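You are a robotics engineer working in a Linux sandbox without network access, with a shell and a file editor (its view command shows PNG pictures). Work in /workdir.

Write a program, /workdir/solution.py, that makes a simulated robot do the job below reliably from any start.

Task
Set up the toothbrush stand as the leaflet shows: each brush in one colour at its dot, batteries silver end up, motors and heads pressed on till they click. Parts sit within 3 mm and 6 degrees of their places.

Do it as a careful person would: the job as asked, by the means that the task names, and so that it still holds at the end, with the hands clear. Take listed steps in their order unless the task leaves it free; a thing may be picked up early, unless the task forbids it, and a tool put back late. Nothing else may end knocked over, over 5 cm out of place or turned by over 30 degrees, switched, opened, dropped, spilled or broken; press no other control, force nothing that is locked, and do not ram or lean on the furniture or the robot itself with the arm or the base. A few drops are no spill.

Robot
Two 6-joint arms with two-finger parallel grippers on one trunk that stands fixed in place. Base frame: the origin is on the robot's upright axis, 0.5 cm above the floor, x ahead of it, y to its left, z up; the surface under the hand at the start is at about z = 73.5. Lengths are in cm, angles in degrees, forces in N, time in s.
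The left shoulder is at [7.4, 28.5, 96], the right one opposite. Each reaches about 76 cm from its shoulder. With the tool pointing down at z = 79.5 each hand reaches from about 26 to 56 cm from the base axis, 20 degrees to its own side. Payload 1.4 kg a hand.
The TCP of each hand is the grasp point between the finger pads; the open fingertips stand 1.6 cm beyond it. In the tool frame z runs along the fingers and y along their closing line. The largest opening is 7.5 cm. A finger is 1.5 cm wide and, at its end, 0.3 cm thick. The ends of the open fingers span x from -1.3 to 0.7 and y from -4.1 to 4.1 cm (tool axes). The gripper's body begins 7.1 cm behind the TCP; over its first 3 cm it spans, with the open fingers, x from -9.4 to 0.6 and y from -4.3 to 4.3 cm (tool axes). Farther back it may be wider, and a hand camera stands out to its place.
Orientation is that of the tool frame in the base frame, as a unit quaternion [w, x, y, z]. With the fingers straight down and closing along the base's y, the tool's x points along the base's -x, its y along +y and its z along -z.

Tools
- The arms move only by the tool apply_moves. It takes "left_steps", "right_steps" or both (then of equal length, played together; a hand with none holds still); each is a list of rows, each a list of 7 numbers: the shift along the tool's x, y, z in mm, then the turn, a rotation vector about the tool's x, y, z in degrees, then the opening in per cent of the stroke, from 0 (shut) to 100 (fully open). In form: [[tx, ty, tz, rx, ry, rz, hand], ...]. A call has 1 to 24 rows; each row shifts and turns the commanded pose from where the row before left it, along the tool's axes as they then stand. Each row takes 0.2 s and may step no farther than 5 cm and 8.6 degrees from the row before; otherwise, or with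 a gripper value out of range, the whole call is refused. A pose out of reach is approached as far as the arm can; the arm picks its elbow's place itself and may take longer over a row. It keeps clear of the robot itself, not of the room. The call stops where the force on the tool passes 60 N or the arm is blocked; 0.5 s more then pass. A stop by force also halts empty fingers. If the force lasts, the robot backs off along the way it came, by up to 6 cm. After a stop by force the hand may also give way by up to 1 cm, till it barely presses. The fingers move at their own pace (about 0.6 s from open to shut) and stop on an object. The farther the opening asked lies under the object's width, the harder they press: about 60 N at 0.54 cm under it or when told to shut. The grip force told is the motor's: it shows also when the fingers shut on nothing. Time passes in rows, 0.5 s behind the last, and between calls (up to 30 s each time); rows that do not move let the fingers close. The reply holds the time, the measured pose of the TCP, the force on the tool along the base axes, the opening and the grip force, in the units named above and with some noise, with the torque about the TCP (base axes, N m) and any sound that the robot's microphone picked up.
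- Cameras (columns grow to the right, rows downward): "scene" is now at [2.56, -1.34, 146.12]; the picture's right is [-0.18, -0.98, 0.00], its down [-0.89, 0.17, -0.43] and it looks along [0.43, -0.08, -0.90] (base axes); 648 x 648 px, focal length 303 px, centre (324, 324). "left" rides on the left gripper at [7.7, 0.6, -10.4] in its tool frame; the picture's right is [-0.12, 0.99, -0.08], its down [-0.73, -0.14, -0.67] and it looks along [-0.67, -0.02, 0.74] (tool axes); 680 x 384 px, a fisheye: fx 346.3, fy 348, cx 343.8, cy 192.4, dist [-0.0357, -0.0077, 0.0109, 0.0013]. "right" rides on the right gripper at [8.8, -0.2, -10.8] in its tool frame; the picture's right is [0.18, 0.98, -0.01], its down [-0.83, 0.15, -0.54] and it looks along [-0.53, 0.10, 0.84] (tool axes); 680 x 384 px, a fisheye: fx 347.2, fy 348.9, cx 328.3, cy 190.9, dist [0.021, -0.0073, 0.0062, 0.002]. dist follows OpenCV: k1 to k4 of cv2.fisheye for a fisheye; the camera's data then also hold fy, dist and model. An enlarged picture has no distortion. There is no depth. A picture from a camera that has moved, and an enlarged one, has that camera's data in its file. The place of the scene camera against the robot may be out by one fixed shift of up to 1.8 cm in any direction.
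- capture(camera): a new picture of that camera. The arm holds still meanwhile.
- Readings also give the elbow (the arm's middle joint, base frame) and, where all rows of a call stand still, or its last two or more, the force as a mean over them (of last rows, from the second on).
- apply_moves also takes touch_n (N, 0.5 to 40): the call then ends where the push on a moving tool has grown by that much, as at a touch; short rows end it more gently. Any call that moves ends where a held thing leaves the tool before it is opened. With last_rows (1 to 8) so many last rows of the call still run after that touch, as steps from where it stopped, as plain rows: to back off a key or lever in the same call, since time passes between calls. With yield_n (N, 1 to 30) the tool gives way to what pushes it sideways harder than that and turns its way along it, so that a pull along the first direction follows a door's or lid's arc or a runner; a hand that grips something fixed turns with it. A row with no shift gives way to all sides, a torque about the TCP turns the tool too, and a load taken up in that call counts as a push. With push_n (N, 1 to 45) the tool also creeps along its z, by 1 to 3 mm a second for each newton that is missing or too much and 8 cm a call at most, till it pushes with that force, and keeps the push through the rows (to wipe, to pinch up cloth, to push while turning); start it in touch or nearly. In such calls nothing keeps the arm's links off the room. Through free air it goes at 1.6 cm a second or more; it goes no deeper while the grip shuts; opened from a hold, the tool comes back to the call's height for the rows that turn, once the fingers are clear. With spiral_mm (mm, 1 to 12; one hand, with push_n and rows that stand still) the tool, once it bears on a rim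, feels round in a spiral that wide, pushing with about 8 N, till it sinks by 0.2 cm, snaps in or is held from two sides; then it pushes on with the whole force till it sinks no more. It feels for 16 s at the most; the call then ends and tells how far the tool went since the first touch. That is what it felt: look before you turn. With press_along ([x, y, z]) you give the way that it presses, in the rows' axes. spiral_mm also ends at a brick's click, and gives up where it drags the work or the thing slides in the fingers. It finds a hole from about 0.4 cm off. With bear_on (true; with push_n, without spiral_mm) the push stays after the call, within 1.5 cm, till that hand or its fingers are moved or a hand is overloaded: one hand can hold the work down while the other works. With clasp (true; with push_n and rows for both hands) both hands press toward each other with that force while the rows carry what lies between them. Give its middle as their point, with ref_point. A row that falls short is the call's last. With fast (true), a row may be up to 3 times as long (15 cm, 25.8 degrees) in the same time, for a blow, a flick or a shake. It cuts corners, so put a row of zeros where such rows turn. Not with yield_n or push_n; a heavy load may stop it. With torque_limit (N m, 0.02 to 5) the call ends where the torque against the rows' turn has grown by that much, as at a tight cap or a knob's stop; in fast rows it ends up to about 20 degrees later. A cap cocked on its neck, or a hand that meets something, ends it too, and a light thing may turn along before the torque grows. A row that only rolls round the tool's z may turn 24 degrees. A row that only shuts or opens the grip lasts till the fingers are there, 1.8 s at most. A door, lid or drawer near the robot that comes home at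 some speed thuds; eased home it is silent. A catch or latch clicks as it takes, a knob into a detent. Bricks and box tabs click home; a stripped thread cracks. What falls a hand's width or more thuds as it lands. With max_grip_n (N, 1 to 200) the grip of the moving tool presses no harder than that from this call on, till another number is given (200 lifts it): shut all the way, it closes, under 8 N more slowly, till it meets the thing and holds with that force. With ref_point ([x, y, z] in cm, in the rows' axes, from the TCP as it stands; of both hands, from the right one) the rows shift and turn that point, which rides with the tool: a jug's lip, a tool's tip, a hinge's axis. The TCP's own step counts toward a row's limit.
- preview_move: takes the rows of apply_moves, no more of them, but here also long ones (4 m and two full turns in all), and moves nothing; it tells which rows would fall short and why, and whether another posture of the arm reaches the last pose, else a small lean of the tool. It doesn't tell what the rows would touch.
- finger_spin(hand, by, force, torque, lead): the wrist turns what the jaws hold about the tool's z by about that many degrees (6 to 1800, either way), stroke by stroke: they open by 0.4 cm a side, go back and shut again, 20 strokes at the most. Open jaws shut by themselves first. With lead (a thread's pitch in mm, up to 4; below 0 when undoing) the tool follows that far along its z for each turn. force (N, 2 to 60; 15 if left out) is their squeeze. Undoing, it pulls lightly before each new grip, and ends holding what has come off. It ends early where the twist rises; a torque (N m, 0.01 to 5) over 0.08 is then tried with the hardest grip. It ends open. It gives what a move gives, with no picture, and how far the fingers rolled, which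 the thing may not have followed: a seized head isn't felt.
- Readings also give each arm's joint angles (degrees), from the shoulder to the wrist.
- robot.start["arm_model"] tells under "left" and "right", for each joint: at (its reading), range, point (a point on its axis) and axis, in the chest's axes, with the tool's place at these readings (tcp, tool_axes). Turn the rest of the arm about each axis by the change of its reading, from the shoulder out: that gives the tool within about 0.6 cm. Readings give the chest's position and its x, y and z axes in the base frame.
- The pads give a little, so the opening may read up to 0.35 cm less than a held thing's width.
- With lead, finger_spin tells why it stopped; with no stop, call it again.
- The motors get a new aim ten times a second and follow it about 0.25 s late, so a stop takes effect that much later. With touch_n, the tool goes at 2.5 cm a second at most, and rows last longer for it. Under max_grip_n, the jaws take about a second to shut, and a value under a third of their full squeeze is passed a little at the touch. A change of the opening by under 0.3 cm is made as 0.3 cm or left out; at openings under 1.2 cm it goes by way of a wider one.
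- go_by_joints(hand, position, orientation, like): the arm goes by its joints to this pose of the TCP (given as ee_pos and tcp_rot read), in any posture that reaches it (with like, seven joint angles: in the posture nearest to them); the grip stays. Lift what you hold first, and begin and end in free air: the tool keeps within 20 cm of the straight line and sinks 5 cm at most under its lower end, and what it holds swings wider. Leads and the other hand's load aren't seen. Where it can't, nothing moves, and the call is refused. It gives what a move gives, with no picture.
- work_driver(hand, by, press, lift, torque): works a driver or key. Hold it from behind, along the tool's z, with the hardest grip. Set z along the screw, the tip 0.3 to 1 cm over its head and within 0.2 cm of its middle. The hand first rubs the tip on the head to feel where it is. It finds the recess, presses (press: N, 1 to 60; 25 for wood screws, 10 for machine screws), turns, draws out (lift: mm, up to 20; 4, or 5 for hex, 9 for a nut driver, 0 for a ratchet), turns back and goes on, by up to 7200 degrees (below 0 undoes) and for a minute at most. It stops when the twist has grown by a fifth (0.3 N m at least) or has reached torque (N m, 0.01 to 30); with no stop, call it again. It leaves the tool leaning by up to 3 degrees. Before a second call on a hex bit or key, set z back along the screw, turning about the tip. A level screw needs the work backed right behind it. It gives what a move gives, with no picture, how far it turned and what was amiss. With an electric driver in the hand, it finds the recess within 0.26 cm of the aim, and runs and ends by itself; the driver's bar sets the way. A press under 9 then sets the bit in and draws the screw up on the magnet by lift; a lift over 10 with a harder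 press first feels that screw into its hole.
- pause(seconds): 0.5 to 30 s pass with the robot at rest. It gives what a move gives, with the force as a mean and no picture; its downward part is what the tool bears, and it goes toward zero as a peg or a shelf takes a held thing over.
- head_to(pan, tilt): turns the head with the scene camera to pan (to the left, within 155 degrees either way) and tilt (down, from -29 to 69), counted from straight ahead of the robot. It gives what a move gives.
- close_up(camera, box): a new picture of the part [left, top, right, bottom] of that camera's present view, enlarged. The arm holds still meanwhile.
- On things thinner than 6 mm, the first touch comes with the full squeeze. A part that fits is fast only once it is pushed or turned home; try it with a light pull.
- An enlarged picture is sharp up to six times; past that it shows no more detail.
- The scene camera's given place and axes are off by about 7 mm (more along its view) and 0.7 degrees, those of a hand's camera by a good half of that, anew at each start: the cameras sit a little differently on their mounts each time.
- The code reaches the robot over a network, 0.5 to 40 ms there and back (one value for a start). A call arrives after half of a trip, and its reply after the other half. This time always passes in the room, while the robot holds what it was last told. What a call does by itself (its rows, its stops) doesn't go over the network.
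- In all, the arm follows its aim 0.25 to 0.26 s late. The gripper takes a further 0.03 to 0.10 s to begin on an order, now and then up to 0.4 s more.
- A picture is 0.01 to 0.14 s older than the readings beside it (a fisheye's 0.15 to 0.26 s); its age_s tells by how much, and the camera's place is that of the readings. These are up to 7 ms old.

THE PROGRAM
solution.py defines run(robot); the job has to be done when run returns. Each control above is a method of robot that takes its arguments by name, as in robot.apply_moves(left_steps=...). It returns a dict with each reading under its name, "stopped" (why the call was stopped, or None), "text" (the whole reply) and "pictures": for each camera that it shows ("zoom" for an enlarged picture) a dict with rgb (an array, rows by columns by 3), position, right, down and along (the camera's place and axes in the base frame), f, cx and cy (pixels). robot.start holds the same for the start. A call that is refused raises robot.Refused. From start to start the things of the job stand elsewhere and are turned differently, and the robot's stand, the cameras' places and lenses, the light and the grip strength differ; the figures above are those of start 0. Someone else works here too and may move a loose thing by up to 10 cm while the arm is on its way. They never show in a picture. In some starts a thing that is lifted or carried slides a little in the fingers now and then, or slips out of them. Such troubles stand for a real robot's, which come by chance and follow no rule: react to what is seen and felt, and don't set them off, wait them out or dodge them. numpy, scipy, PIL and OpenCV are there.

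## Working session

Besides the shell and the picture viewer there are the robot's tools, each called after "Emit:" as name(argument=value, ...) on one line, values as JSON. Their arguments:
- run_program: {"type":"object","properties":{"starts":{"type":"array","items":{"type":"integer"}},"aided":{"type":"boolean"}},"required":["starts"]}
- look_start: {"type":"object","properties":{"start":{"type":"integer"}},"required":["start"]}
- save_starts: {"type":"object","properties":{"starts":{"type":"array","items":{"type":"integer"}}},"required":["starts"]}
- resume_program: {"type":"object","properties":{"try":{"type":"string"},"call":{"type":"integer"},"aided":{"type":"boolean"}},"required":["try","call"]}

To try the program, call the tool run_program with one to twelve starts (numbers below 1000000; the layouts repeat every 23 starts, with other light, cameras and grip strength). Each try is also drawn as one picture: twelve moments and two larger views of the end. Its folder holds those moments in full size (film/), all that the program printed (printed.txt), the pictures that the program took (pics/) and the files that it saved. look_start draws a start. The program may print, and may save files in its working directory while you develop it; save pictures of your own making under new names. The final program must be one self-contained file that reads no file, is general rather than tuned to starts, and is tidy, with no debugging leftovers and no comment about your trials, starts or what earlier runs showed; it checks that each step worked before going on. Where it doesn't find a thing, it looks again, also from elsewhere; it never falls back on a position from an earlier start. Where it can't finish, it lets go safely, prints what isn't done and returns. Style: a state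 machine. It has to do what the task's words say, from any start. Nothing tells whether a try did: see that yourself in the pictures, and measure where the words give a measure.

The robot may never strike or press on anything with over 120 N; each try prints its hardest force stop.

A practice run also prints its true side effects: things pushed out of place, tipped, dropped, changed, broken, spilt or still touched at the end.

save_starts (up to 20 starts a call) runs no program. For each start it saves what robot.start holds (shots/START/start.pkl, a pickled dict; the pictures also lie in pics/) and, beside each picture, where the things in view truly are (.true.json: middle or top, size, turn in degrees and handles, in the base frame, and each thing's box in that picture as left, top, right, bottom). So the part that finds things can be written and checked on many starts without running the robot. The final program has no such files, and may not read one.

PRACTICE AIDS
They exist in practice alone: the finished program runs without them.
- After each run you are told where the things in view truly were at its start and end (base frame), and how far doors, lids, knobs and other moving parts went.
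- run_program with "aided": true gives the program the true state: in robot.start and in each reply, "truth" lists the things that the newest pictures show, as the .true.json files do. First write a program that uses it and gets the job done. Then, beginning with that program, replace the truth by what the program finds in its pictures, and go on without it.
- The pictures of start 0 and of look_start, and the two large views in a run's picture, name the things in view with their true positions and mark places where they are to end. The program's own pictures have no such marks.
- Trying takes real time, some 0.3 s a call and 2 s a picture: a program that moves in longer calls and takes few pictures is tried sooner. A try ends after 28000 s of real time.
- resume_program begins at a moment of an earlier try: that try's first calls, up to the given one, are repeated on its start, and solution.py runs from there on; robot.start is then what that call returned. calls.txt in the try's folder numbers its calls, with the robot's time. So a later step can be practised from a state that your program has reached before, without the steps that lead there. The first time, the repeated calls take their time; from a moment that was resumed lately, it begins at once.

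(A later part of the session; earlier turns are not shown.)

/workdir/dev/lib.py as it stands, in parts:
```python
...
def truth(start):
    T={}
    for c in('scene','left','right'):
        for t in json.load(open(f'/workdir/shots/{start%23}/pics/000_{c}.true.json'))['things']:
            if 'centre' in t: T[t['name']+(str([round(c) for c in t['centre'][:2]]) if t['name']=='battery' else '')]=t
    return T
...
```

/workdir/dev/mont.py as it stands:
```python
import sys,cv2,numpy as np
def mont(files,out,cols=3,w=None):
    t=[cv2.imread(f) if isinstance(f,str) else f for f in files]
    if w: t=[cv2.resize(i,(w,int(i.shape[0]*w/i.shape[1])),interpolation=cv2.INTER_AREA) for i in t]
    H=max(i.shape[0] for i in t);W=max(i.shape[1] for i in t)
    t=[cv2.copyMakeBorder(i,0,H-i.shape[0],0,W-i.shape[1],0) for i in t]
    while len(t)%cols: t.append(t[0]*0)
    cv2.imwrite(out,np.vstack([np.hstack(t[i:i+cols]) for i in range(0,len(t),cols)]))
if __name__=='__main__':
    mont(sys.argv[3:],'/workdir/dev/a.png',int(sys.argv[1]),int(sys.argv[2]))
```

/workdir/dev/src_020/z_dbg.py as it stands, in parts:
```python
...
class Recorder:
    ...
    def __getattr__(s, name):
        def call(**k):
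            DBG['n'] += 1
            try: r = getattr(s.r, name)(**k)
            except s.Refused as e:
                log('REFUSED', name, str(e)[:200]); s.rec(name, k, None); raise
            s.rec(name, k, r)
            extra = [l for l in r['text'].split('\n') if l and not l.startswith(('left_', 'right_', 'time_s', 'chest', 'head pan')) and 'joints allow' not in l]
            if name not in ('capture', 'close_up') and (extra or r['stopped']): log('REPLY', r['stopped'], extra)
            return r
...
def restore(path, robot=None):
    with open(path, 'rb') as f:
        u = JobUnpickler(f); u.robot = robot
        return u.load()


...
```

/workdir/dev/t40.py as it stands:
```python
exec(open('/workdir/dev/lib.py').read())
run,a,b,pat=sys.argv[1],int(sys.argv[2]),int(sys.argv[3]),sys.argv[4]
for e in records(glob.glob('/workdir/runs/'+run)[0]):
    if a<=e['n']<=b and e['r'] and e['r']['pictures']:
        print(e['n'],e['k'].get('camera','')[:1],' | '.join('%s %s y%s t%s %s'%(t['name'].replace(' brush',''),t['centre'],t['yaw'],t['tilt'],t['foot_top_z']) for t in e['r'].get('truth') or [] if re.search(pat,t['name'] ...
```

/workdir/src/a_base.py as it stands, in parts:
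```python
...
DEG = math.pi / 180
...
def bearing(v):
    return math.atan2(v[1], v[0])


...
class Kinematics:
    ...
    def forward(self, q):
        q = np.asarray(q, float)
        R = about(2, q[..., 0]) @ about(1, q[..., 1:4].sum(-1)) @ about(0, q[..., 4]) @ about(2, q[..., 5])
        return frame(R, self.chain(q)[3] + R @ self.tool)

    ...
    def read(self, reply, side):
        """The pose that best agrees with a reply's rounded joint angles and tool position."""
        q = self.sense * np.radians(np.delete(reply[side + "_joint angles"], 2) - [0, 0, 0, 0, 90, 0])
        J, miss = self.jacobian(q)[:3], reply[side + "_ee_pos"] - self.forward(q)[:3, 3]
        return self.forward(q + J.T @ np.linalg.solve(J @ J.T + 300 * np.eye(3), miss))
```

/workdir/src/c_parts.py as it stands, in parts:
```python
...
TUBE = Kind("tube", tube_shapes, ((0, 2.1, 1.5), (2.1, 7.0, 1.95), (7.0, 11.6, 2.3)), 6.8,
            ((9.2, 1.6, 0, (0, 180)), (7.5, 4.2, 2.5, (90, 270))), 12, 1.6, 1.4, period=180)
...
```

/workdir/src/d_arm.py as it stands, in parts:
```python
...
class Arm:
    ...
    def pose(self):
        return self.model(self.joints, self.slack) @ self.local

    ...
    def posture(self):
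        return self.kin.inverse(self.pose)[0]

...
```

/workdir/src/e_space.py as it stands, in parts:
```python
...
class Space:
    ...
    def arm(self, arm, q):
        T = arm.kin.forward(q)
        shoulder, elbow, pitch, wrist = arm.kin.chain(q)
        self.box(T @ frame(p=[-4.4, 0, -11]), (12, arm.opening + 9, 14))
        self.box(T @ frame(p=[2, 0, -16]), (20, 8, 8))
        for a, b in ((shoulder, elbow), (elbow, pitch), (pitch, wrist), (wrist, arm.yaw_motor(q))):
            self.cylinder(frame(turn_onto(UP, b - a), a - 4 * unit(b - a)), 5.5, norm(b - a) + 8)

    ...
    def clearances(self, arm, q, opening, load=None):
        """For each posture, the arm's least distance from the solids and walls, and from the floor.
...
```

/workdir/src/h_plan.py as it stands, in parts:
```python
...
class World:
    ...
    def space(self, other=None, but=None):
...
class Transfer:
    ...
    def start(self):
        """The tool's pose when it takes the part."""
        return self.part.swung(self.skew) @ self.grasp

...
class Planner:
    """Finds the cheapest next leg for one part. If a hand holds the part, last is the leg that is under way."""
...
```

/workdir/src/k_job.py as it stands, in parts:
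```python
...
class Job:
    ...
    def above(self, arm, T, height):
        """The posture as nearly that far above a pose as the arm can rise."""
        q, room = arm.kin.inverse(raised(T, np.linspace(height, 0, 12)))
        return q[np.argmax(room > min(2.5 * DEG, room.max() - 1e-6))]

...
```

```bash
cd /workdir && sed -n 40,62p runs/022_start12/log.txt | cut -c1-160; sed -n '/^\[599\] == CHOOSE/,/^\[641\]/p' runs/022_start15/log.txt | cut -c1-170; python3 dev/t40.py 022_start15 599 670 'blue brush (head|motor)' | tail -40
```

```text
[60] census red head 4.11 [ 58.63 -10.69  77.09] True True
[60] census blue head 3.90 [55.66 -2.42 77.1 ] True True
[60] census green head 3.49 [55.74 -5.85 77.1 ] True True
[60] census beaker 3.24 [30.12 48.82 77.39] True True
[60] census green handle 2.74 [ 33.26 -25.49  76.7 ] True True
[60] census battery 2.72 [52.13  5.01 75.67] True True
[60] census red motor 2.30 [22.25 53.84 74.5 ] False True
[60] census red handle 2.29 [22.68 40.73 76.7 ] True True
[60] census red handle 0.32 [22.9  42.57 74.49] False False
[60] census battery 0.28 [ 21.84 -16.64  73.93] False False
[60] census battery 0.27 [ 7.71 51.98 75.74] True False
[60] census red motor 0.25 [24.59 57.16 74.49] False False
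[60] census red motor 0.24 [22.12 41.91 76.74] True False
[60] census battery 0.23 [33.41 49.04 75.68] True False
[60] census blue head 0.21 [30.56 24.06 77.09] True False
[60] census red motor 0.17 [22.84 44.15 74.52] False False
[60] == CHOOSE  t=124 real=227
[60] == SEARCH  t=124 real=227
[81] census blue handle 0.51 [69.65 45.49 76.71] True True
[81] == CHOOSE  t=190 real=263
[81] leg red handle left cost 2.11 g 0.00 0.70 skew 0.00 1 [36.1  20.2  74.77]
[81] == APPROACH red handle t=190 real=264
[83] loose red handle 0.89 0.95 [ 0.28 -0.21  0.03  0.09 -0.82 -2.56]
[599] == CHOOSE green motor t=900 real=1048
[599] leg blue head right cost 8.32 g 20.00 0.30 skew 0.00 None [34.   -4.   73.12]
[599] == APPROACH blue head t=900 real=1049
[603] loose blue head 0.79 0.95 [  0.     0.17   0.23   0.58  -0.4  -94.94]
[603] == CHOOSE blue head t=911 real=1055
[603] leg blue head right cost 3.58 g 30.00 0.30 skew 0.00 0 [45.85  4.65 85.49]
[603] == APPROACH blue head t=911 real=1055
[605] loose blue head 0.81 0.95 [-0.04  0.01  0.09  0.05 -0.13 -0.06]
[605] == GRASP blue head t=914 real=1058
[607] poise 1 [3, 4] [-0.05  0.07] 0.97 fold 71.73
[608] dipped [-0.03  0.02  0.13] 1.45
[609] moved before picture 0.04
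[609] loose blue head 0.83 0.92 [-0.04  0.01 -0.03 -0.    0.16  0.07]
[609] grasp miss [ 0.07 -0.01  0.14] gap 3.61
[610] creep 1.81 [ 0.    0.3  -0.02 -0.01 -0.    0.  ] [ 0.12  1.15 -0.09 -0.16 -0.09  0.12]
[611] closed 1.10 1.21 52.00
[612] == CARRY blue head t=924 real=1064
[614] stand right 418 504 [-0.09  0.28 -0.12  0.11  0.19  1.46]
[616] stand left 595 709 [ 0.01 -0.32 -0.27 -0.23 -0.21 -0.06]
[616] watch 2 1.00 0.98 32.00
[617] stand right 404 417 [-0.07  0.05 -0.   -0.16 -0.17 -0.02]
[617] base [ 0.02  0.   -0.02] 232 239
[618] stand left 246 269 [-0.23 -0.01  0.14  0.23  0.25  0.49]
[618] base [-0.    0.01  0.  ] 57 62
[618] held blue head [0.96] [-0.08 -0.02  0.14  0.11  0.6   0.1 ]
[618] == ALIGN blue head t=932 real=1075
[623] poise 4 [3, 4] [0.03 0.03] 0.52 fold 31.23
[624] stand right 172 703 [ 0.02 -0.03  0.02  0.62 -0.07 -0.93]
[624] base [-0.    0.01  0.01] 22 304
[625] stand left 555 587 [-0.02  0.08  0.   -0.    0.05  0.04]
[625] base [-0.  0. -0.] 237 250
[625] held blue head [0.95] [ 0.   -0.01  0.02  0.06  0.22 -0.18]
[625] poised [0.03 0.02] 0.50 tilt [-0.67 -0.06]
[625] == INSERT blue head t=939 real=1085
[626] dipped [-0.06 -0.11  0.63] 2.64
[627] dipped [ 0.02 -0.07  0.62] 3.26
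[628] dipped [0.05 0.01 0.59] 3.86
[629] dipped [0.24 0.06 0.57] 4.47
[630] stand right 153 689 [-0.02 -0.02  0.07  0.63 -0.27 -1.  ]
[630] base [-0.03  0.02 -0.05] 27 293
[631] stand left 392 654 [-0.01 -0.03  0.07  0.1   0.1   0.02]
[631] base [-0.28  0.    0.03] 181 293
[631] held blue head [0.96] [ 0.09 -0.   -0.28 -0.15 -0.07 -0.12]
[631] seen at [0.02 0.09 0.07] False
[632] dipped [ 0.23  0.2  -0.42] -1.84
[633] dipped [ 0.25  0.24 -0.2 ] -2.06
[633] == ALIGN blue head t=949 real=1101
[638] poise 4 [3, 4] [ 0.03 -0.01] 1.14 fold 31.63
[639] stand right 66 550 [ 0.   -0.05 -0.01  0.03  0.02 -0.06]
[639] base [ 0.01 -0.04  0.  ] 33 294
[640] stand left 464 498 [ 0.53  0.17 -0.03 -0.05 -0.11 -0.34]
[640] base [0.01 0.03 0.01] 169 178
[640] held blue head [0.6  0.94] [-0.44  0.03  0.34 -0.14 -0.19 -0.12]
[640] poised [ 0.58 -0.07] 1.09 tilt [-2.35  0.12]
[648] poise 7 [3, 4] [0.   0.01] 0.85 fold 31.82
[649] stand right 81 596 [-0.09 -0.06  0.05  0.11  0.02 -0.21]
[649] base [-0.05 -0.07  0.01] 46 307
[650] stand left 485 520 [ 0.01  0.02  0.01 -0.    0.03 -0.01]
[650] base [0.   0.02 0.  ] 184 193
[650] held blue head [0.89] [ 0.02  0.02 -0.02 -0.64  0.33 -1.  ]
[650] poised [-0.02  0.03] 0.85 tilt [-0.65 -0.19]
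[650] == INSERT blue head t=963 real=1123
[651] dipped [-0.25 -0.2   0.05] 1.85
[652] stand right 90 828 [ 0.   -0.07 -0.04 -0.18 -0.6  -0.12]
[652] base [ 0.03  0.01 -0.02] 28 265
[653] stand left 565 596 [ 0.04 -0.16 -0.02  0.02  0.12 -0.06]
[653] base [ 0.   -0.03 -0.01] 290 299
[653] held blue head [0.85] [ 0.01  0.01  0.01 -0.69  0.06 -1.11]
[653] seen at [-0.26 -0.19 -0.66] True
[653] sunk [-0.26 -0.19  0.81] tilt [0.78 1.18] [-3.6 -4.5  0. ]
[653] == PRESS blue head t=966 real=1129
[654] press 4 [-0.37 -0.4  -0.81 -0.87  1.01 -0.04] [-2.9 -2.5  4.6] 1.10
[655] press 8 [-0.49 -0.38 -0.91 -0.95  1.2   0.07] [-0.4 -1.4  8.6] 1.10
[656] press 12 [-0.53 -0.43 -0.98 -0.99  1.36  0.05] [ 1.1  2.1 14.7] 1.10
[657] press 16 [-0.63 -0.53 -1.05 -1.21  1.61 -0.04] [-3.4 -3.7 16.4] 1.10
[658] press 20 [-0.73 -0.71 -1.21 -1.41  1.93 -0.12] [-0.8 -0.2 20.5] 1.10
[659] press 24 [-0.89 -0.73 -1.46 -1.72  2.25 -0.02] [-3.8 -4.2 23.5] 1.10
[660] press 28 [-1.   -0.92 -1.9  -2.2   2.73 -0.07] [-0.7 -2.2 27.6] 1.10
[661] press 32 [-1.03 -1.02 -1.99 -2.34  2.85 -0.12] [ 2.2  1.4 32.7] 1.10
[662] press 36 [-1.16 -1.02 -2.05 -2.46  3.03 -0.12] [-0.3 -2.2 33.8] 1.10
[663] press 40 [-1.21 -1.09 -2.11 -2.6   3.16 -0.14] [-0.7 -2.9 37.2] 1.10
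[664] REPLY stopped in row 3 (right hand): the arm was blocked; the commanded pose is now the measured one ['stops so far: 1', 'stopped in row 3 (right hand): the arm was
[664] TROUBLE stopped in row 3 (right hand): the arm was blocked; the commanded pose is now the measured one
[664] == RECOVER blue head t=980 real=1149
[665] REPLY None ['stops so far: 1']
[665] == RELEASE blue head t=981 real=1151
[666] REPLY None ['stops so far: 1']
[667] REPLY None ['heard: thud', 'stops so far: 1']
[667] creep 4.41 [ 0.01  0.12  0.06  0.34 -0.    0.01] [ 0.05 -0.18  0.07 -0.42  0.02 -0.01]
[668] REPLY None ['stops so far: 1']
[668] == CHECK blue head t=987 real=1156
[669] stand right 631 687 [ 0.29  0.03 -0.07 -0.08 -0.27 -1.04]
[669] base [-0.03 -0.01  0.03] 179 181
[670] stand left 678 725 [-0.01 -0.03 -0.19 -0.2  -0.25  0.04]
[670] base [0.   0.06 0.02] 245 249
[670] check blue head [0.3  0.26 0.19] [-0.1  -0.    0.03 -0.99  2.63  3.89] False
[670] TROUBLE the blue head isn't where it was
[670] == RECOVER blue head t=987 real=1160
[671] REPLY None ['stops so far: 1']
[672] REPLY None ['stops so far: 1']
[673] REPLY None ['stops so far: 1']
[674] REPLY None ['stops so far: 1']
[675] REPLY None ['stops so far: 1']
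[675] == CHOOSE blue head t=996 real=1164
[675] == SEARCH blue head t=996 real=1164
[676] REPLY None ['stops so far: 1']
[677] REPLY None ['stops so far: 1']
[678] REPLY None ['stops so far: 1']
[679] REPLY None ['stops so far: 1']
[680] REPLY None ['stops so far: 1']
[680] creep 7.50 [ 0.    0.   -0.01 -0.01 -0.   -0.3 ] [-0.48  1.25 -0.69 -0.8  -0.92 -0.61]
[682] REPLY None ['stops so far: 1']
[683] REPLY None ['stops so far: 1']
[684] REPLY None ['stops so far: 1']
[686] REPLY None ['stops so far: 1']
[687] REPLY None ['stops so far: 1']
[688] REPLY None ['stops so far: 1']
[690] REPLY None ['stops so far: 1']
[691] REPLY None ['stops so far: 1']
[692] REPLY None ['stops so far: 1']
[694] REPLY None ['stops so far: 1']
[695] REPLY None ['stops so far: 1']
[697] REPLY None ['stops so far: 1']
[698] REPLY None ['stops so far: 1']
[699] census blue head 0.21 [38.63  6.   73.79] False True
[699] == CHOOSE blue head t=1046 real=1191
[699] leg red head right cost 3.78 g 25.00 0.30 skew 0.00 1 [44.94 -0.56 85.49]
[699] == APPROACH red head t=1046 real=1191
[700] REPLY None ['stops so far: 1']
[701] REPLY None ['stops so far: 1']
[702] REPLY None ['stops so far: 1']
[703] REPLY None ['stops so far: 1']
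[704] loose red head 0.82 0.99 [ -0.49  -0.43   0.2    0.42   0.04 -99.51]
[704] == CHOOSE red head t=1057 real=1197
[704] leg red head right cost 3.63 g 25.00 0.30 skew 0.00 1 [44.94 -0.56 85.49]
[704] == APPROACH red head t=1057 real=1198
[705] REPLY None ['stops so far: 1']
[706] loose red head 0.85 0.95 [ 0.43  0.58  0.06 -0.21 -0.35  0.63]
[706] == GRASP red head t=1062 real=1201
[707] REPLY None ['stops so far: 1']
[708] REPLY None ['stops so far: 1']
[708] poise 1 [3, 4] [-0.05 -0.04] 0.28 fold 65.80
[709] REPLY None ['stops so far: 1']
[709] dipped [ 0.02 -0.08  0.22] 1.84
[710] loose red head 0.81 0.94 [-0.07 -0.1  -0.01  0.06  0.08  0.15]
[710] grasp miss [ 0.18 -0.04  0.17] gap 2.81
[711] REPLY None ['stops so far: 1']
[711] creep 1.81 [ 0.02  0.21 -0.02  0.08 -0.01  0.  ] [ 0.01  1.62 -0.11 -0.06  0.06  0.02]
[712] REPLY None ['stops so far: 1']
[712] closed 1.10 1.21 52.10
[713] REPLY None ['stops so far: 1']
[713] == CARRY red head t=1072 real=1207
[714] REPLY None ['stops so far: 1']
[715] stand right 622 738 [ 0.1  -0.15 -0.19  0.12  0.08  0.12]
[716] REPLY None ['stops so far: 1']
[717] moved before picture 0.05
[717] stand left 403 463 [ 0.03 -0.14 -0.25  0.06  0.79 -0.22]
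[717] watch 2 1.00 0.98 24.00
[718] stand right 923 966 [ 0.03  0.05 -0.   -0.14  0.05 -0.07]
[718] base [-0.08  0.01  0.09] 279 283
[719] moved before picture 0.06
[719] stand left 159 174 [-0.02  0.16 -0.01 -0.07 -0.19  0.2 ]
[719] base [-0.02  0.01  0.  ] 38 40
[719] held red head [0.95] [-0.02 -0.06  0.07  0.82  0.62  0.09]
[719] == ALIGN red head t=1080 real=1221
[720] REPLY None ['stops so far: 1']
[721] REPLY None ['stops so far: 1']
[722] REPLY None ['stops so far: 1']
[723] REPLY None ['stops so far: 1']
[724] REPLY None ['stops so far: 1']
[725] REPLY None ['stops so far: 1']
[726] REPLY None ['stops so far: 1']
[727] REPLY None ['stops so far: 1']
[727] poise 7 [3, 4] [-0.02  0.01] 0.47 fold 47.08
[728] stand right 1014 1085 [ 0.05  0.09 -0.1   0.05 -0.05  0.1 ]
[728] base [-0.07  0.01  0.06] 280 292
[729] moved before picture 0.07
[729] stand left 377 400 [ 0.   -0.04  0.01  0.03 -0.07 -0.01]
[729] base [-0.02  0.    0.  ] 110 111
[729] held red head [0.95] [-0.04  0.    0.01 -0.16 -0.13 -0.05]
[729] poised [0.02 0.14] 0.46 tilt [-0.52 -0.52]
[730] REPLY None ['stops so far: 1']
[731] REPLY None ['stops so far: 1']
[731] poise 2 [3, 4] [ 0.03 -0.03] 0.45 fold 47.20
[732] stand right 1052 1134 [ 0.01 -0.03 -0.06 -0.03  0.07  0.07]
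[732] base [-0.07  0.01  0.06] 283 292
[733] moved before picture 0.06
[733] stand left 388 408 [ 0.02 -0.01 -0.01 -0.01 -0.01  0.01]
[733] base [-0.02 -0.02  0.  ] 110 111
[733] held red head [0.94] [-0.02  0.02  0.   -0.15 -0.06 -0.42]
[733] poised [-0.02 -0.03] 0.44 tilt [-0.52 -0.18]
[733] == INSERT red head t=1092 real=1239
[734] REPLY None ['stops so far: 1']
[734] dipped [-0.05 -0.1   0.21] 1.73
[735] stand right 931 1235 [ 0.06  0.03 -0.02  0.07 -0.07  0.04]
[735] base [-0.01  0.08  0.07] 247 262
[736] moved before picture 0.06
[736] stand left 468 546 [ 0.04 -0.08  0.02  0.05 -0.15 -0.05]
[736] base [ 0.05  0.06 -0.  ] 106 124
[736] held red head [0.95] [ 0.01 -0.02  0.02 -0.06 -0.07 -0.04]
[736] seen at [ 0.    0.01 -0.45] True
[737] REPLY None ['stops so far: 1']
[737] sunk [0.06 0.06 1.03] tilt [-0.21 -0.26] [5.83 6.1  2.71]
[737] == PRESS red head t=1097 real=1247
[738] REPLY None ['stops so far: 1']
[738] press 4 [-0.18 -0.07 -0.33 -0.44  0.33  0.19] [0.4 1.2 6.7] 1.10
[739] REPLY None ['stops so far: 1']
[739] press 8 [-0.27 -0.16 -0.75 -0.72  0.79  0.16] [-1.  -1.3  8.1] 1.10
[740] REPLY None ['stops so far: 1']
[740] press 12 [-0.26 -0.17 -0.91 -0.64  0.87  0.12] [ 1.4  1.5 14.5] 1.10
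[741] REPLY None ['heard: snap', 'stops so far: 1']
[741] press 16 [-0.3  -0.2  -1.38 -0.89  1.17  0.13] [-1.2 -2.5 15.6] 1.10
[741] == RELEASE red head t=1101 real=1256
[742] REPLY None ['stops so far: 1']
[743] REPLY None ['stops so far: 1']
[744] REPLY None ['stops so far: 1']
[745] REPLY None ['stops so far: 1']
[745] == CHECK red head t=1108 real=1265
[746] stand right 682 713 [ 0.01  0.04 -0.13 -0.3   0.05 -0.29]
[746] base [-0.01  0.02  0.01] 145 148
[747] moved before picture 0.07
[747] stand left 443 450 [-0.06 -0.03  0.02  0.06  0.14 -0.03]
[747] base [0.   0.02 0.  ] 83 83
[747] check red head [0.98] [-0.01  0.02 -0.05 -0.    0.03 -0.31] True
[747] == CHOOSE red head t=1108 real=1267
[747] leg green head right cost 2.46 g 15.00 0.30 skew 0.00 2 [44.02 -5.76 85.49]
[747] == APPROACH green head t=1108 real=1267
[748] REPLY None ['stops so far: 1']
[749] REPLY None ['stops so far: 1']
[750] REPLY None ['stops so far: 1']
[751] loose green head 0.81 0.96 [ -0.18  -0.21   0.18   0.35  -0.35 -69.96]
[751] == CHOOSE green head t=1118 real=1272
[751] leg green head right cost 1.88 g 20.00 0.30 skew 0.00 2 [44.02 -5.76 85.49]
[751] == APPROACH green head t=1118 real=1272
[752] REPLY None ['stops so far: 1']
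[753] moved before picture 0.04
[753] loose green head 0.83 0.94 [ 0.09  0.25  0.13 -0.16 -0.18  1.35]
[753] == GRASP green head t=1123 real=1275
[754] REPLY None ['stops so far: 1']
[755] REPLY None ['stops so far: 1']
[756] REPLY None ['stops so far: 1']
[756] poise 2 [3, 4] [0.03 0.01] 0.91 fold 59.60
[757] REPLY None ['stops so far: 1']
[757] dipped [ 0.01  0.01 -0.01] 1.55
[758] loose green head 0.81 0.90 [-0.    0.27 -0.01  0.21  0.06 -0.53]
[758] grasp miss [-0.06  0.24  0.02] gap 4.41
[759] REPLY None ['stops so far: 1']
[760] REPLY None ['stops so far: 1']
[760] closed 1.10 1.21 52.30
[761] REPLY None ['stops so far: 1']
[761] == CARRY green head t=1134 real=1281
[762] REPLY None ['stops so far: 1']
[763] moved before picture 0.06
[763] stand right 795 963 [ 0.16 -0.02 -0.08 -0.06  0.28 -0.04]
[764] REPLY None ['stops so far: 1']
[765] stand left 1059 1172 [ 0.24 -0.09 -0.11 -0.34  0.22 -0.44]
[765] watch 2 1.00 0.95 32.00
[766] moved before picture 0.07
[766] stand right 863 925 [-0.03 -0.03  0.01  0.09 -0.07  0.04]
[766] base [-0.01  0.01  0.01] 275 284
[767] stand left 404 424 [-0.12  0.08  0.18  0.33 -0.15  0.2 ]
[767] base [-0.01  0.04  0.01] 143 152
[767] held green head [0.97] [-0.08  0.28  0.11 -3.2   0.34  0.27]
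[767] == ALIGN green head t=1141 real=1293
[768] REPLY None ['stops so far: 1']
[769] REPLY None ['stops so far: 1']
[770] REPLY None ['stops so far: 1']
[771] REPLY None ['stops so far: 1']
[771] poise 3 [3, 4] [-0.03 -0.  ] 0.88 fold 53.63
[772] stand right 1037 1158 [-0.1   0.05 -0.06  0.19  0.01  0.26]
[772] base [-0.02  0.01  0.03] 285 296
[773] stand left 738 811 [-0.11 -0.05 -0.01 -0.06  0.24  0.25]
[773] base [ 0.   -0.05 -0.01] 246 260
[773] held green head [0.94] [-0.07  0.03  0.06  0.22  0.07  0.41]
[773] poised [-0.05  0.17] 0.82 tilt [-0.54 -1.05]
[774] REPLY None ['stops so far: 1']
[775] REPLY None ['stops so far: 1']
[775] poise 2 [3, 4] [0.04 0.  ] 0.81 fold 53.70
[776] stand right 981 1098 [ 0.01  0.06 -0.06 -0.2  -0.1  -0.08]
[776] base [-0.01  0.01  0.02] 295 304
[777] stand left 746 816 [-0.    0.05  0.01 -0.01  0.    0.  ]
[777] base [ 0.   -0.06 -0.01] 248 261
[777] held green head [0.93] [-0.01 -0.   -0.02 -0.04  0.08  0.13]
[777] poised [0.05 0.01] 0.82 tilt [-0.78 -0.63]
[777] == INSERT green head t=1150 real=1308
[778] REPLY None ['stops so far: 1']
[778] dipped [-0.   -0.07  0.24] 1.82
[779] moved before picture 0.04
[779] stand right 1018 1189 [ 0.01  0.01  0.04  0.02 -0.1   0.1 ]
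[779] base [-0.04  0.02  0.07] 247 265
[780] stand left 903 977 [-0.08  0.07 -0.01 -0.02 -0.14  0.15]
[780] base [ 0.01 -0.06 -0.02] 242 253
[780] held green head [0.96] [-0.   -0.02  0.05  0.07 -0.16  0.04]
[780] seen at [ 0.01 -0.03 -0.37] True
[781] REPLY None ['stops so far: 1']
[781] sunk [-0.01  0.17  1.1 ] tilt [-0.28 -0.36] [6.41 4.86 2.07]
[781] == PRESS green head t=1155 real=1319
[782] REPLY None ['stops so far: 1']
[782] press 4 [-0.15 -0.05 -0.32 -0.36  0.37 -0.02] [-2.7 -2.1  5.6] 1.10
[783] REPLY None ['stops so far: 1']
[783] press 8 [-0.2  -0.18 -0.69 -0.56  0.86 -0.14] [-1.  -0.7  8.1] 1.10
[784] REPLY None ['stops so far: 1']
[784] press 12 [-0.26 -0.2  -0.81 -0.62  1.09 -0.15] [-1.3 -0.4 11.2] 1.10
[785] REPLY None ['stops so far: 1']
[785] press 16 [-0.33 -0.22 -0.98 -0.76  1.33 -0.22] [-1.8 -1.  16.7] 1.10
[786] REPLY None ['heard: snap', 'stops so far: 1']
[786] press 20 [-0.38 -0.29 -1.4  -1.05  1.73 -0.25] [ 0.1 -0.9 19.1] 1.10
[786] == RELEASE green head t=1160 real=1330
[787] REPLY None ['stops so far: 1']
[788] REPLY None ['stops so far: 1']
[789] REPLY None ['stops so far: 1']
[790] REPLY None ['stops so far: 1']
[790] == CHECK green head t=1168 real=1338
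[791] moved before picture 0.05
[791] stand right 833 905 [ 0.01 -0.1  -0.04 -0.08  0.11 -0.02]
[791] base [-0.01  0.01  0.02] 150 156
[792] stand left 1127 1275 [ 0.15  0.   -0.08 -0.21  0.17 -0.28]
[792] base [-0.01 -0.01 -0.04] 123 130
[792] check green head [0.96] [-0.02 -0.01 -0.02 -0.19  1.21  0.05] True
[792] == CHOOSE green head t=1168 real=1340
[792] leg blue head left cost 12.76 g 60.00 1.35 skew 0.00 None [56.   32.   73.12]
[792] == APPROACH blue head t=1168 real=1344
[793] REPLY None ['stops so far: 1']
[794] REPLY None ['stops so far: 1']
[795] REPLY None ['stops so far: 1']
[796] REPLY None ['stops so far: 1']
[797] loose blue head 0.83 0.98 [-0.02  0.01 -0.03  7.91 88.13 -4.51]
[797] == CHOOSE blue head t=1185 real=1352
[797] == FINISH blue head t=1185 real=1375
[798] REPLY None ['stops so far: 1']
[799] REPLY None ['stops so far: 1']
[800] REPLY None ['stops so far: 1']
[801] REPLY None ['stops so far: 1']
[802] REPLY None ['stops so far: 1']
599 l blue motor [45.7, 4.4, 83.6] y91.0 t0 [80.3, 86.9] | blue head [57.1, -34.0, 76.7] y-90.0 t0 [73.8, 79.6]
603 r blue motor [45.7, 4.4, 83.6] y91.0 t0 [80.3, 86.9] | blue head [57.1, -34.0, 76.7] y-90.0 t0 [73.8, 79.6]
605 r blue motor [45.7, 4.4, 83.6] y91.0 t0 [80.3, 86.9] | blue head [57.1, -34.0, 76.7] y-90.0 t0 [73.8, 79.6]
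609 r blue motor [45.7, 4.4, 83.6] y91.0 t0 [80.3, 86.9] | blue head [57.1, -34.0, 76.7] y-90.0 t0 [73.8, 79.6]
614 r blue motor [45.7, 4.4, 83.6] y91.0 t0 [80.3, 86.9] | blue head [45.9, 5.1, 92.8] y-99.0 t1 [89.9, 95.8]
616 l blue motor [45.7, 4.4, 83.6] y91.0 t0 [80.3, 86.9] | blue head [45.9, 5.0, 92.8] y-99.0 t1 [89.8, 95.8]
617 r blue motor [45.7, 4.4, 83.6] y91.0 t0 [80.3, 86.9] | blue head [45.9, 5.0, 92.8] y-99.0 t1 [89.8, 95.8]
618 l blue motor [45.7, 4.4, 83.6] y91.0 t0 [80.3, 86.9] | blue head [45.9, 5.0, 92.8] y-99.0 t1 [89.8, 95.8]
624 r blue motor [45.7, 4.4, 83.6] y91.0 t0 [80.3, 86.9] | blue head [45.6, 3.9, 90.3] y-101.0 t1 [87.4, 93.3]
625 l blue motor [45.7, 4.4, 83.6] y91.0 t0 [80.3, 86.9] | blue head [45.6, 3.9, 90.3] y-101.0 t1 [87.4, 93.3]
630 r blue motor [46.0, 4.6, 83.6] y91.0 t2 [80.2, 87.0] | blue head [45.8, 4.0, 89.9] y-101.0 t1 [86.9, 92.8]
631 l blue motor [46.0, 4.6, 83.6] y91.0 t3 [80.2, 87.0] | blue head [45.8, 4.0, 89.9] y-101.0 t1 [86.9, 92.8]
639 r blue motor [45.6, 4.4, 83.6] y92.0 t0 [80.3, 86.9] | blue head [46.1, 3.7, 90.9] y-102.0 t2 [87.9, 93.9]
640 l blue motor [45.6, 4.4, 83.6] y92.0 t0 [80.3, 86.9] | blue head [46.1, 3.7, 90.9] y-102.0 t2 [87.9, 93.9]
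649 r blue motor [45.6, 4.4, 83.6] y92.0 t0 [80.3, 86.9] | blue head [45.5, 3.8, 90.7] y-102.0 t1 [87.7, 93.6]
650 l blue motor [45.6, 4.4, 83.6] y92.0 t0 [80.3, 86.9] | blue head [45.5, 3.8, 90.7] y-102.0 t1 [87.7, 93.6]
652 r blue motor [45.6, 4.4, 83.6] y92.0 t0 [80.3, 86.9] | blue head [45.3, 3.5, 89.1] y-102.0 t1 [86.2, 92.1]
653 l blue motor [45.6, 4.4, 83.6] y92.0 t0 [80.3, 86.9] | blue head [45.3, 3.5, 89.1] y-102.0 t1 [86.2, 92.1]
669 r blue motor [45.6, 4.4, 83.6] y91.0 t0 [80.3, 86.9] | blue head [38.6, 5.9, 73.7] y-8.0 t95 [72.6, 74.8]
670 l blue motor [45.6, 4.4, 83.6] y91.0 t0 [80.3, 86.9] | blue head [38.6, 5.9, 73.7] y-8.0 t95 [72.6, 74.8]
```

```bash
cd /workdir && cat src/i_track.py
```

```text
# ------------------------------------------------ following parts close up

def trust(view, point):
    """The information that a view gives on a point. Along the line of sight there is only the apparent size to go by."""
    line = point - view.eye
    return np.linalg.inv(view.error ** 2 * np.eye(3) + 0.02 ** 2 * np.outer(line, line))


def best_fit(views, part, others, poses, information, reach, keep=2, prior=None):
    """Fits the part from the most likely of some poses, and leaves it at the best fit. Returns its share of edges."""
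    def promise(view):
        k = max(1, round(0.35 * reach / view.pixel_size(part.middle)))
        return best_shift([Outline(view, part, others, 2.0 * k, 0.8 * k)], k, k)[1]

    scores, fits = [], []
    for part.pose in poses:
        scores.append(sum(map(promise, views)) if len(poses) > keep else 0)
    for i in np.argsort(scores)[-keep:]:
        part.pose = poses[i]
        fit = Fit().loosen(part, information(part), prior)
        for view in map(copy.copy, views):
            fit.loosen(view, block_diag(trust(view, part.middle), 1e9 * np.eye(3))).watch([view], [part], others)
        fits.append((fit.solve(narrowing(views[0], part.middle, reach)).share(part), part.pose))
    share, part.pose = max(fits, key=lambda found: found[0])
    return share


def aimed(view, part, others, reach, level):
    """The part's pose, shifted by up to reach (cm) so that its outline falls on edges of the picture."""
    pixels = reach / view.pixel_size(part.middle)
    k = math.ceil(pixels / 24)
    shift = best_shift([Outline(view, part, others, 4 + k, 0.8 * k)], pixels, k)[0]
    return slid(part, view.eye, view.rays(view.project(part.middle) + shift), level)


def track_loose(view, part, others, reach=2.4):
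    """Fits a part that rests on the table to a view, within reach (cm) of where it was. Tells whether it is there."""
    def patch():
        return Patch(view, part.colour, part.point(part.kind.patch * UP), 2.1 * part.kind.length)

    before = part.pose
    poses = [before, aimed(view, part, others, reach, 10 * reach ** 2)]
    patch().lay(part, round(5 * reach))
    share = best_fit([view], part, others, [*poses, part.pose], lambda p: resting(p, 0.5, 0.25), 0.35, 3)
    if part.kind.period and reach > 1:
        turns = frame(about(2, np.arange(0, part.kind.period, 10) * DEG - part.kind.period * DEG / 2))
        share = best_fit([view], part, others, part.pose @ turns, lambda p: resting(p, 0.5, 0.25), 0.3, 6)
    found = part.pose
    overlap = patch().lay(part, 2)
    part.pose = found  #DBG
    log('loose', part, overlap, share, difference(part.pose, before) / np.repeat([1, DEG], 3)); show([view], [part], others)  #DBG
    part.pose = found if share > (0.45 if overlap > 0.3 else 0.72) else before
    return part.pose is found


def pivoting(part, point, information):
    """The leeway of a part's pose, given that of its point."""
    A = np.eye(6)
    A[:3, 3:] = np.cross(np.eye(3), point - part.pose[:3, 3]).T
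    return A.T @ information @ A


def track_held(views, pinch, others):
    """Finds how the part sits in the fingers of the hand that took the first view. Tells whether it is there."""
    arm, tool = views[0].arm, views[0].tool
    part, point, expected = arm.held, apply(tool, pinch), tool @ arm.hold

    def give(p):
        return pivoting(p, point, leeway([0.25, 0.1, 0.25], [1.5, 3, 1], tool[:3, :3]))

    def slipped(rolls, pitches, slides):
        return [tool @ frame(about(1, b * DEG) @ about(0, a * DEG), pinch) @ frame(p=d * arm.hold[:3, 2] - pinch) @ arm.hold
                for a, b, d in itertools.product(rolls, pitches, slides)]

    found = [(best_fit(views, part, others, [expected], give, 0.3), part.pose)]
    if found[0][0] < 0.82:
        poses = slipped((-3.5, 0, 3.5), range(-6, 7, 3), (-0.45, 0, 0.45))
        found.append((best_fit(views, part, others, poses, give, 0.3, 3, expected) - 0.03, part.pose))
    if max(share for share, _ in found) < 0.65:
        poses = slipped((0,), range(-36, 37, 6), np.arange(-2.4, 2.5, 0.4))
        found.append((best_fit(views, part, others, poses, give, 0.5, 6) - 0.15, part.pose))
    share, pose = max(found, key=lambda f: f[0])
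    log('held', part, np.array([f[0] for f in found]), difference(inv(tool) @ pose, arm.hold) / np.repeat([1, DEG], 3))  #DBG
    if share > 0.4:
        arm.hold = inv(tool) @ pose
    part.pose = tool @ arm.hold
    show(views, [part], others)  #DBG
    return share > 0.4


def track_placed(views, part, home, others):
    """Finds a part at its place, where it may stand high, turned or askew. Returns its share of edges."""
    kind, lifts = part.kind, np.arange(0, part.kind.entry + 0.3, 0.3)
    poses = [shifted(home, h * UP) for h in lifts]
    poses += [home @ frame(about(2, a * DEG)) for a in range(-kind.period // 2, kind.period // 2, 15)]
    found = [(best_fit(views, part, others, [home], lambda p: leeway([0.08, 0.08, 0.3], [2, 2, 8]), 0.3), part.pose)]
    if found[0][0] < 0.9:
        found.append((best_fit(views, part, others, poses, lambda p: leeway([0.08, 0.08, 0.3], [2, 2, 8]), 0.3, 3) - 0.04, part.pose))
    if max(share for share, _ in found) < 0.6:
        poses = [nudged(home, np.r_[h * UP, a * DEG * heading(b * DEG)])
                 for h in lifts[1::2] for a in (7, 14, 21, 28) for b in range(0, 360, 24)]
        found.append((best_fit(views, part, others, poses, lambda p: leeway(0.4, [5, 5, 15]), 0.6, 6) - 0.12, part.pose))
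    share, part.pose = max(found, key=lambda f: f[0])
    log('check', part, np.array([f[0] for f in found]), difference(part.pose, home) / np.repeat([1, DEG], 3), part.clicked)  #DBG
    show(views, [part], others)  #DBG
    return share


def track_stand(view, stand, mounted, others, reach):
    """Sets the pose of a hand's view by the stand and the parts on it. Tells whether that worked."""
    given, bodies = view.pose, [stand, *mounted]
    pixels = reach / view.pixel_size(view.focus)
    if reach > 0.4:
        aim_view(view, bodies, others, pixels, math.ceil(pixels / 10))
    fit = Fit().loosen(view, leeway(0.4 * reach, 1.0 * reach), given).watch([view], bodies, others)
    good, count = sum(fit.solve(narrowing(view, view.focus, min(reach, 0.45))).support.values())
    log('stand', view.arm.side, good, count, difference(view.pose, given) / np.repeat([1, DEG], 3))  #DBG
    if good < max(40, 0.4 * count):
        view.pose = given
    return view.pose is not given


def track_base(view, base, others):
    """Shifts a view so that it shows one part on the stand just where it is; the parts have some play there."""
    given = view.pose
    fit = Fit().loosen(view, leeway(0.1, 0.002)).watch([view], [base], [b for b in others if b is not base])
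    good, count = fit.solve(narrowing(view, view.focus, 0.2, 3)).support[id(base)]
    log('base', view.eye - given[:3, 3], good, count)  #DBG
    if good < max(70, 0.6 * count):
        view.pose, view.error = given, 0.2
```

```bash
cd /workdir && sed -i "s/and 'joints allow' not in l\]/and 'joints allow' not in l and 'stops so far' not in l]/" src/z_dbg.py && python3 dev/mont.py 3 500 runs/022_start15/ov/{614,616,617,618,624,625}.jpg
```

```text
(no output)
```

View /workdir/dev/a.png

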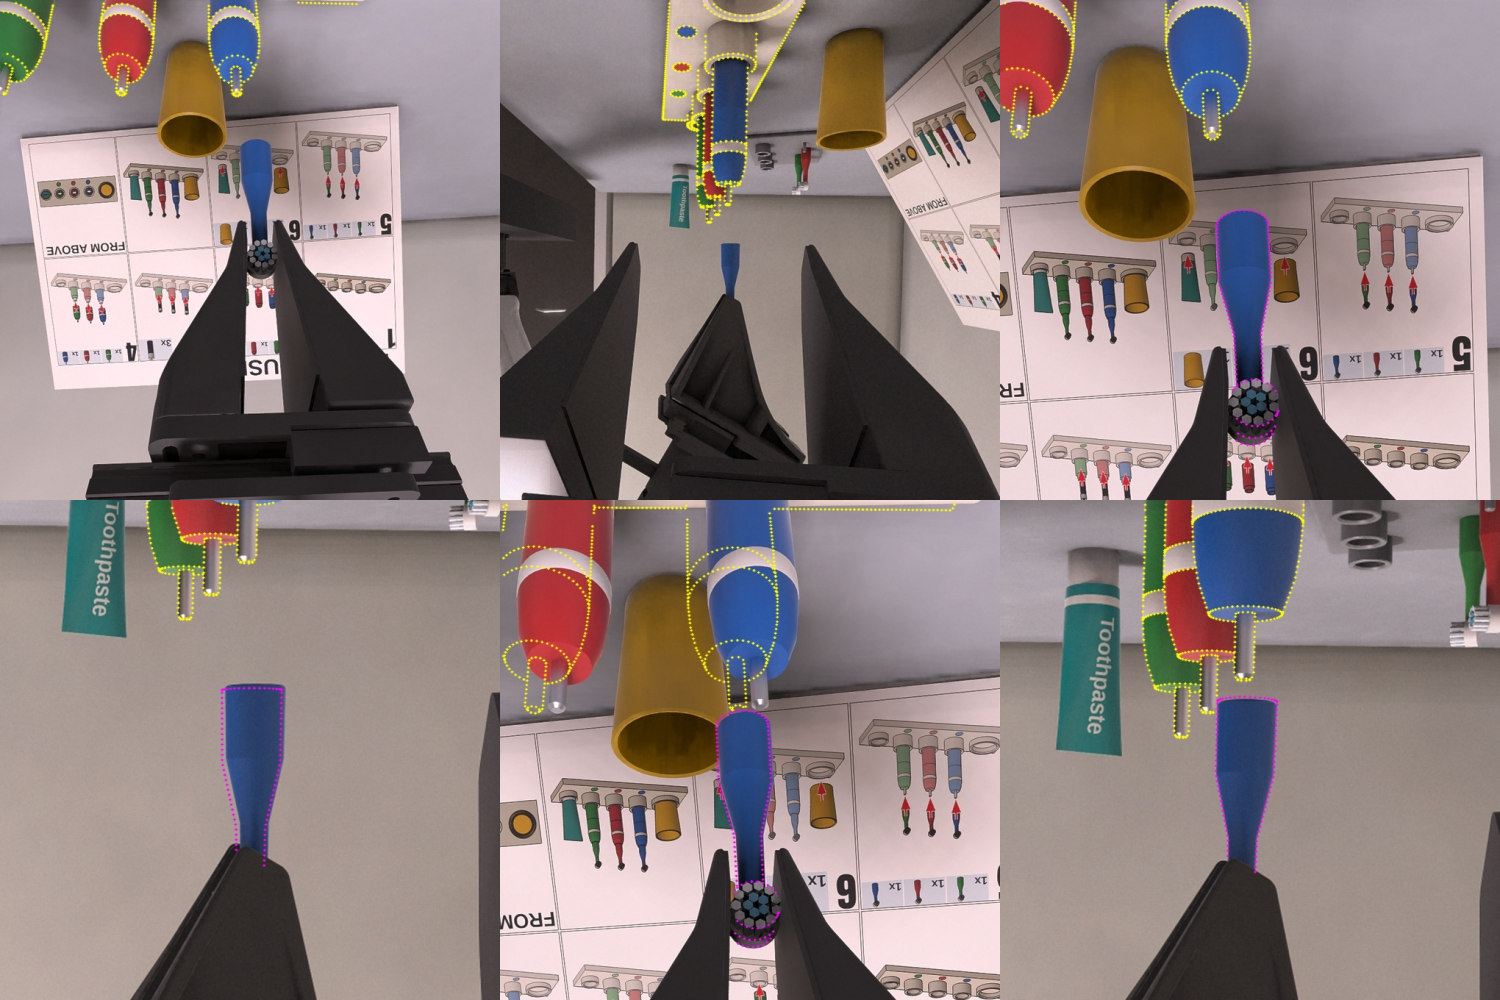

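```bash
cd /workdir && cat > dev/t52.py <<'E'
exec(open('/workdir/dev/lib.py').read())
job=restore(sorted(glob.glob('/workdir/runs/022_start12/ck/ck_*.pkl'),key=lambda f:int(f.split('_')[-1][:-4]))[-1]); w=job.world
print('leaflet',w.leaflet[:3,3],bearing(w.leaflet[:3,0])/DEG,[t for n,t in truth(12).items() if 'leaflet' in n])
p=next(p for p in w.parts if str(p)=='blue handle'); print(p.state,p.middle,w.walls)
for name in ('all','noleaf','nowall'):
    if name=='noleaf': L=w.leaflet; w.leaflet=None
    if name=='nowall': w.leaflet=L; w.walls=w.walls+100
    pl=Planner(w,p,job.arms,None); print(name,[(np.isfinite(t).sum(),t.min()) for t in pl.takes.values()])
tube=next(p for p in w.parts if p.kind is TUBE); tube.state='missing'
pl=Planner(w,p,job.arms,None); print('notube',[(np.isfinite(t).sum(),t.min()) for t in pl.takes.values()])
job=restore('/workdir/runs/022_start19/ck/ck_451.pkl'); w=job.world; leg=job.leg; arm=leg.arm
sp=w.space(arm.other); print(leg.start.round(2),arm.gap,w.walls)
for h in (0,2,5,5.5,7,10,13,16,20):
    q=job.above(arm,leg.start,h); print(h,(q/DEG).round(),arm.kin.forward(q)[:3,3],sp.clearances(arm,q[None],arm.gap))
print(arm.posture/DEG,arm.pose[:3,3],sp.clearances(arm,arm.posture[None],arm.gap),arm.other.pose[:3,3])
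E
python3 dev/t52.py; sed -n '/^def find_leaflet/,/^def /p' src/g_find.py; grep -n "LEAFLET" src/*.py | head
```

```text
leaflet [61.73 19.52 73.21] 14.500000000000002 []
loose [69.65 45.49 76.71] [75.12 68.41 62.22 52.13 55.66 52.31 45.33 35.28]
all [(np.int64(0), np.float64(inf)), (np.int64(0), np.float64(inf))]
noleaf [(np.int64(41), np.float64(2.2363582907678663)), (np.int64(0), np.float64(inf))]
nowall [(np.int64(0), np.float64(inf)), (np.int64(0), np.float64(inf))]
notube [(np.int64(0), np.float64(inf)), (np.int64(0), np.float64(inf))]
[[-0.31 -0.87 -0.4  37.74]
 [-0.77  0.47 -0.43 25.8 ]
 [ 0.56  0.17 -0.81 75.51]
 [ 0.    0.    0.    1.  ]] 5.862299288787267 [59.21 53.02 45.15 35.02 83.74 73.45 58.4  40.03]
0 [  9.  59.  85.  65.  21. -50.] [37.74 25.8  75.51] (array([0.27]), array([0.07]))
2 [  9.  57.  85.  68.  21. -50.] [37.74 25.8  77.51] (array([0.27]), array([2.07]))
5 [  9.  52.  85.  72.  21. -50.] [37.74 25.8  80.51] (array([0.27]), array([5.07]))
5.5 [  9.  52.  85.  73.  21. -50.] [37.74 25.8  81.01] (array([0.27]), array([5.57]))
7 [  9.  50.  85.  75.  21. -50.] [37.74 25.8  82.51] (array([0.27]), array([7.07]))
10 [  9.  47.  83.  80.  21. -50.] [37.74 25.8  85.51] (array([0.27]), array([10.07]))
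13 [  9.  44.  81.  85.  21. -50.] [37.74 25.8  88.51] (array([0.27]), array([13.07]))
16 [  9.  44.  81.  85.  21. -50.] [37.74 25.8  88.6 ] (array([0.27]), array([13.16]))
20 [  9.  44.  81.  84.  21. -50.] [37.74 25.8  88.24] (array([0.27]), array([12.8]))
[-15.04  24.16  96.01  59.65  53.85  89.44] [38.93  9.9  92.21] (array([3.5]), array([16.6])) [ 25.95 -31.79  97.24]
def find_leaflet(views, stand):
    """The middle of the leaflet's foot, with x pointing back: a long bright edge behind the stand, with print over it."""
    cell, half, heights = 0.5, 110, (0, 6, 13, 20)
    ticks = np.arange(-half, half + 1) * cell
    plane = np.stack([*np.meshgrid(ticks, ticks), np.zeros((len(ticks),) * 2)], -1) + stand.pose[:3, 3]
    sums, counts = np.zeros((2, len(heights) + 1, *plane.shape[:2]), np.float32)
    for view in views:
        light = tone(view.level(1).mean(2))
        ink = cv2.morphologyEx(light, cv2.MORPH_BLACKHAT, np.ones((9, 9))) > 0.12
        ink = np.minimum(cv2.GaussianBlur(np.float32(ink), (0, 0), view.f[0] / 30) * 7, 1)
        usable = np.uint8(open_map(view) & (cv2.erode(view.rgb.min(2), np.ones((9, 9))) < 235))
        for i, height in enumerate(heights):
            uv = view.project(plane + height * UP).astype(np.float32)
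            seen = cv2.erode(cv2.remap(usable, uv, None, cv2.INTER_NEAREST), np.ones((5, 5)))
            flat = cv2.remap(ink if i else light, uv, None, cv2.INTER_LINEAR)
            if i:
                sums[i + 1], counts[i + 1] = sums[i + 1] + flat * seen, counts[i + 1] + seen
            else:
                slope = np.array(np.gradient(cv2.GaussianBlur(flat, (0, 0), 1.0))[::-1])
                sums[:2], counts[:2] = sums[:2] + seen * slope / (np.hypot(*slope) + 0.03), counts[:2] + seen
    maps = sums / (counts + 1)
    maps[:2, (np.abs(stand.local(plane)[..., :2]) < (17, 9)).all(2)] = 0
    best = (0.08, None)
    for course in np.arange(-80, 81, 1.5) * DEG:
        T = frame(about(2, course), stand.pose[:3, 3])
        at = np.float32((plane - T[:3, 3]) @ T[:2, :3].T / cell + half)
        turned = [cv2.blur(cv2.remap(m, at, None, cv2.INTER_LINEAR), (1, int(LEAFLET_WIDTH / cell))) for m in maps]
        printed = [np.roll(m, -round(h * math.tan(LEAFLET_LEAN) / cell), 1) for m, h in zip(turned[2:], heights[1:])]
        score = (turned[0] * T[0, 0] + turned[1] * T[1, 0]) * np.prod(np.abs(printed), 0) ** (1 / len(printed))
        score[:, :half + int(8 / cell)] = 0
        row, column = np.unravel_index(score.argmax(), score.shape)
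        best = max(best, (score.max(), T @ frame(p=[ticks[column], ticks[row], 0])), key=lambda found: found[0])
    log('leaflet', best[0], None if best[1] is None else (best[1][:2, 3], bearing(best[1][:, 0]) / DEG))  #DBG
    return best[1]


def shows(view, part, others):
src/g_find.py:116:LEAFLET_WIDTH, LEAFLET_LEAN = 44, 36 * DEG
src/g_find.py:145:        turned = [cv2.blur(cv2.remap(m, at, None, cv2.INTER_LINEAR), (1, int(LEAFLET_WIDTH / cell))) for m in maps]
src/g_find.py:146:        printed = [np.roll(m, -round(h * math.tan(LEAFLET_LEAN) / cell), 1) for m, h in zip(turned[2:], heights[1:])]
src/g_find.py:174:            before, behind = np.array([eye, at]) @ [1, 0, -math.tan(LEAFLET_LEAN)]
src/g_find.py:176:            if at[0] > 0 and before < 0 and abs(crossing[1]) < LEAFLET_WIDTH / 2:
src/h_plan.py:84:            space.box(self.leaflet @ frame(about(1, LEAFLET_LEAN)) @ frame(p=[8, 0, 0]), (16, LEAFLET_WIDTH + 3, 37))
```

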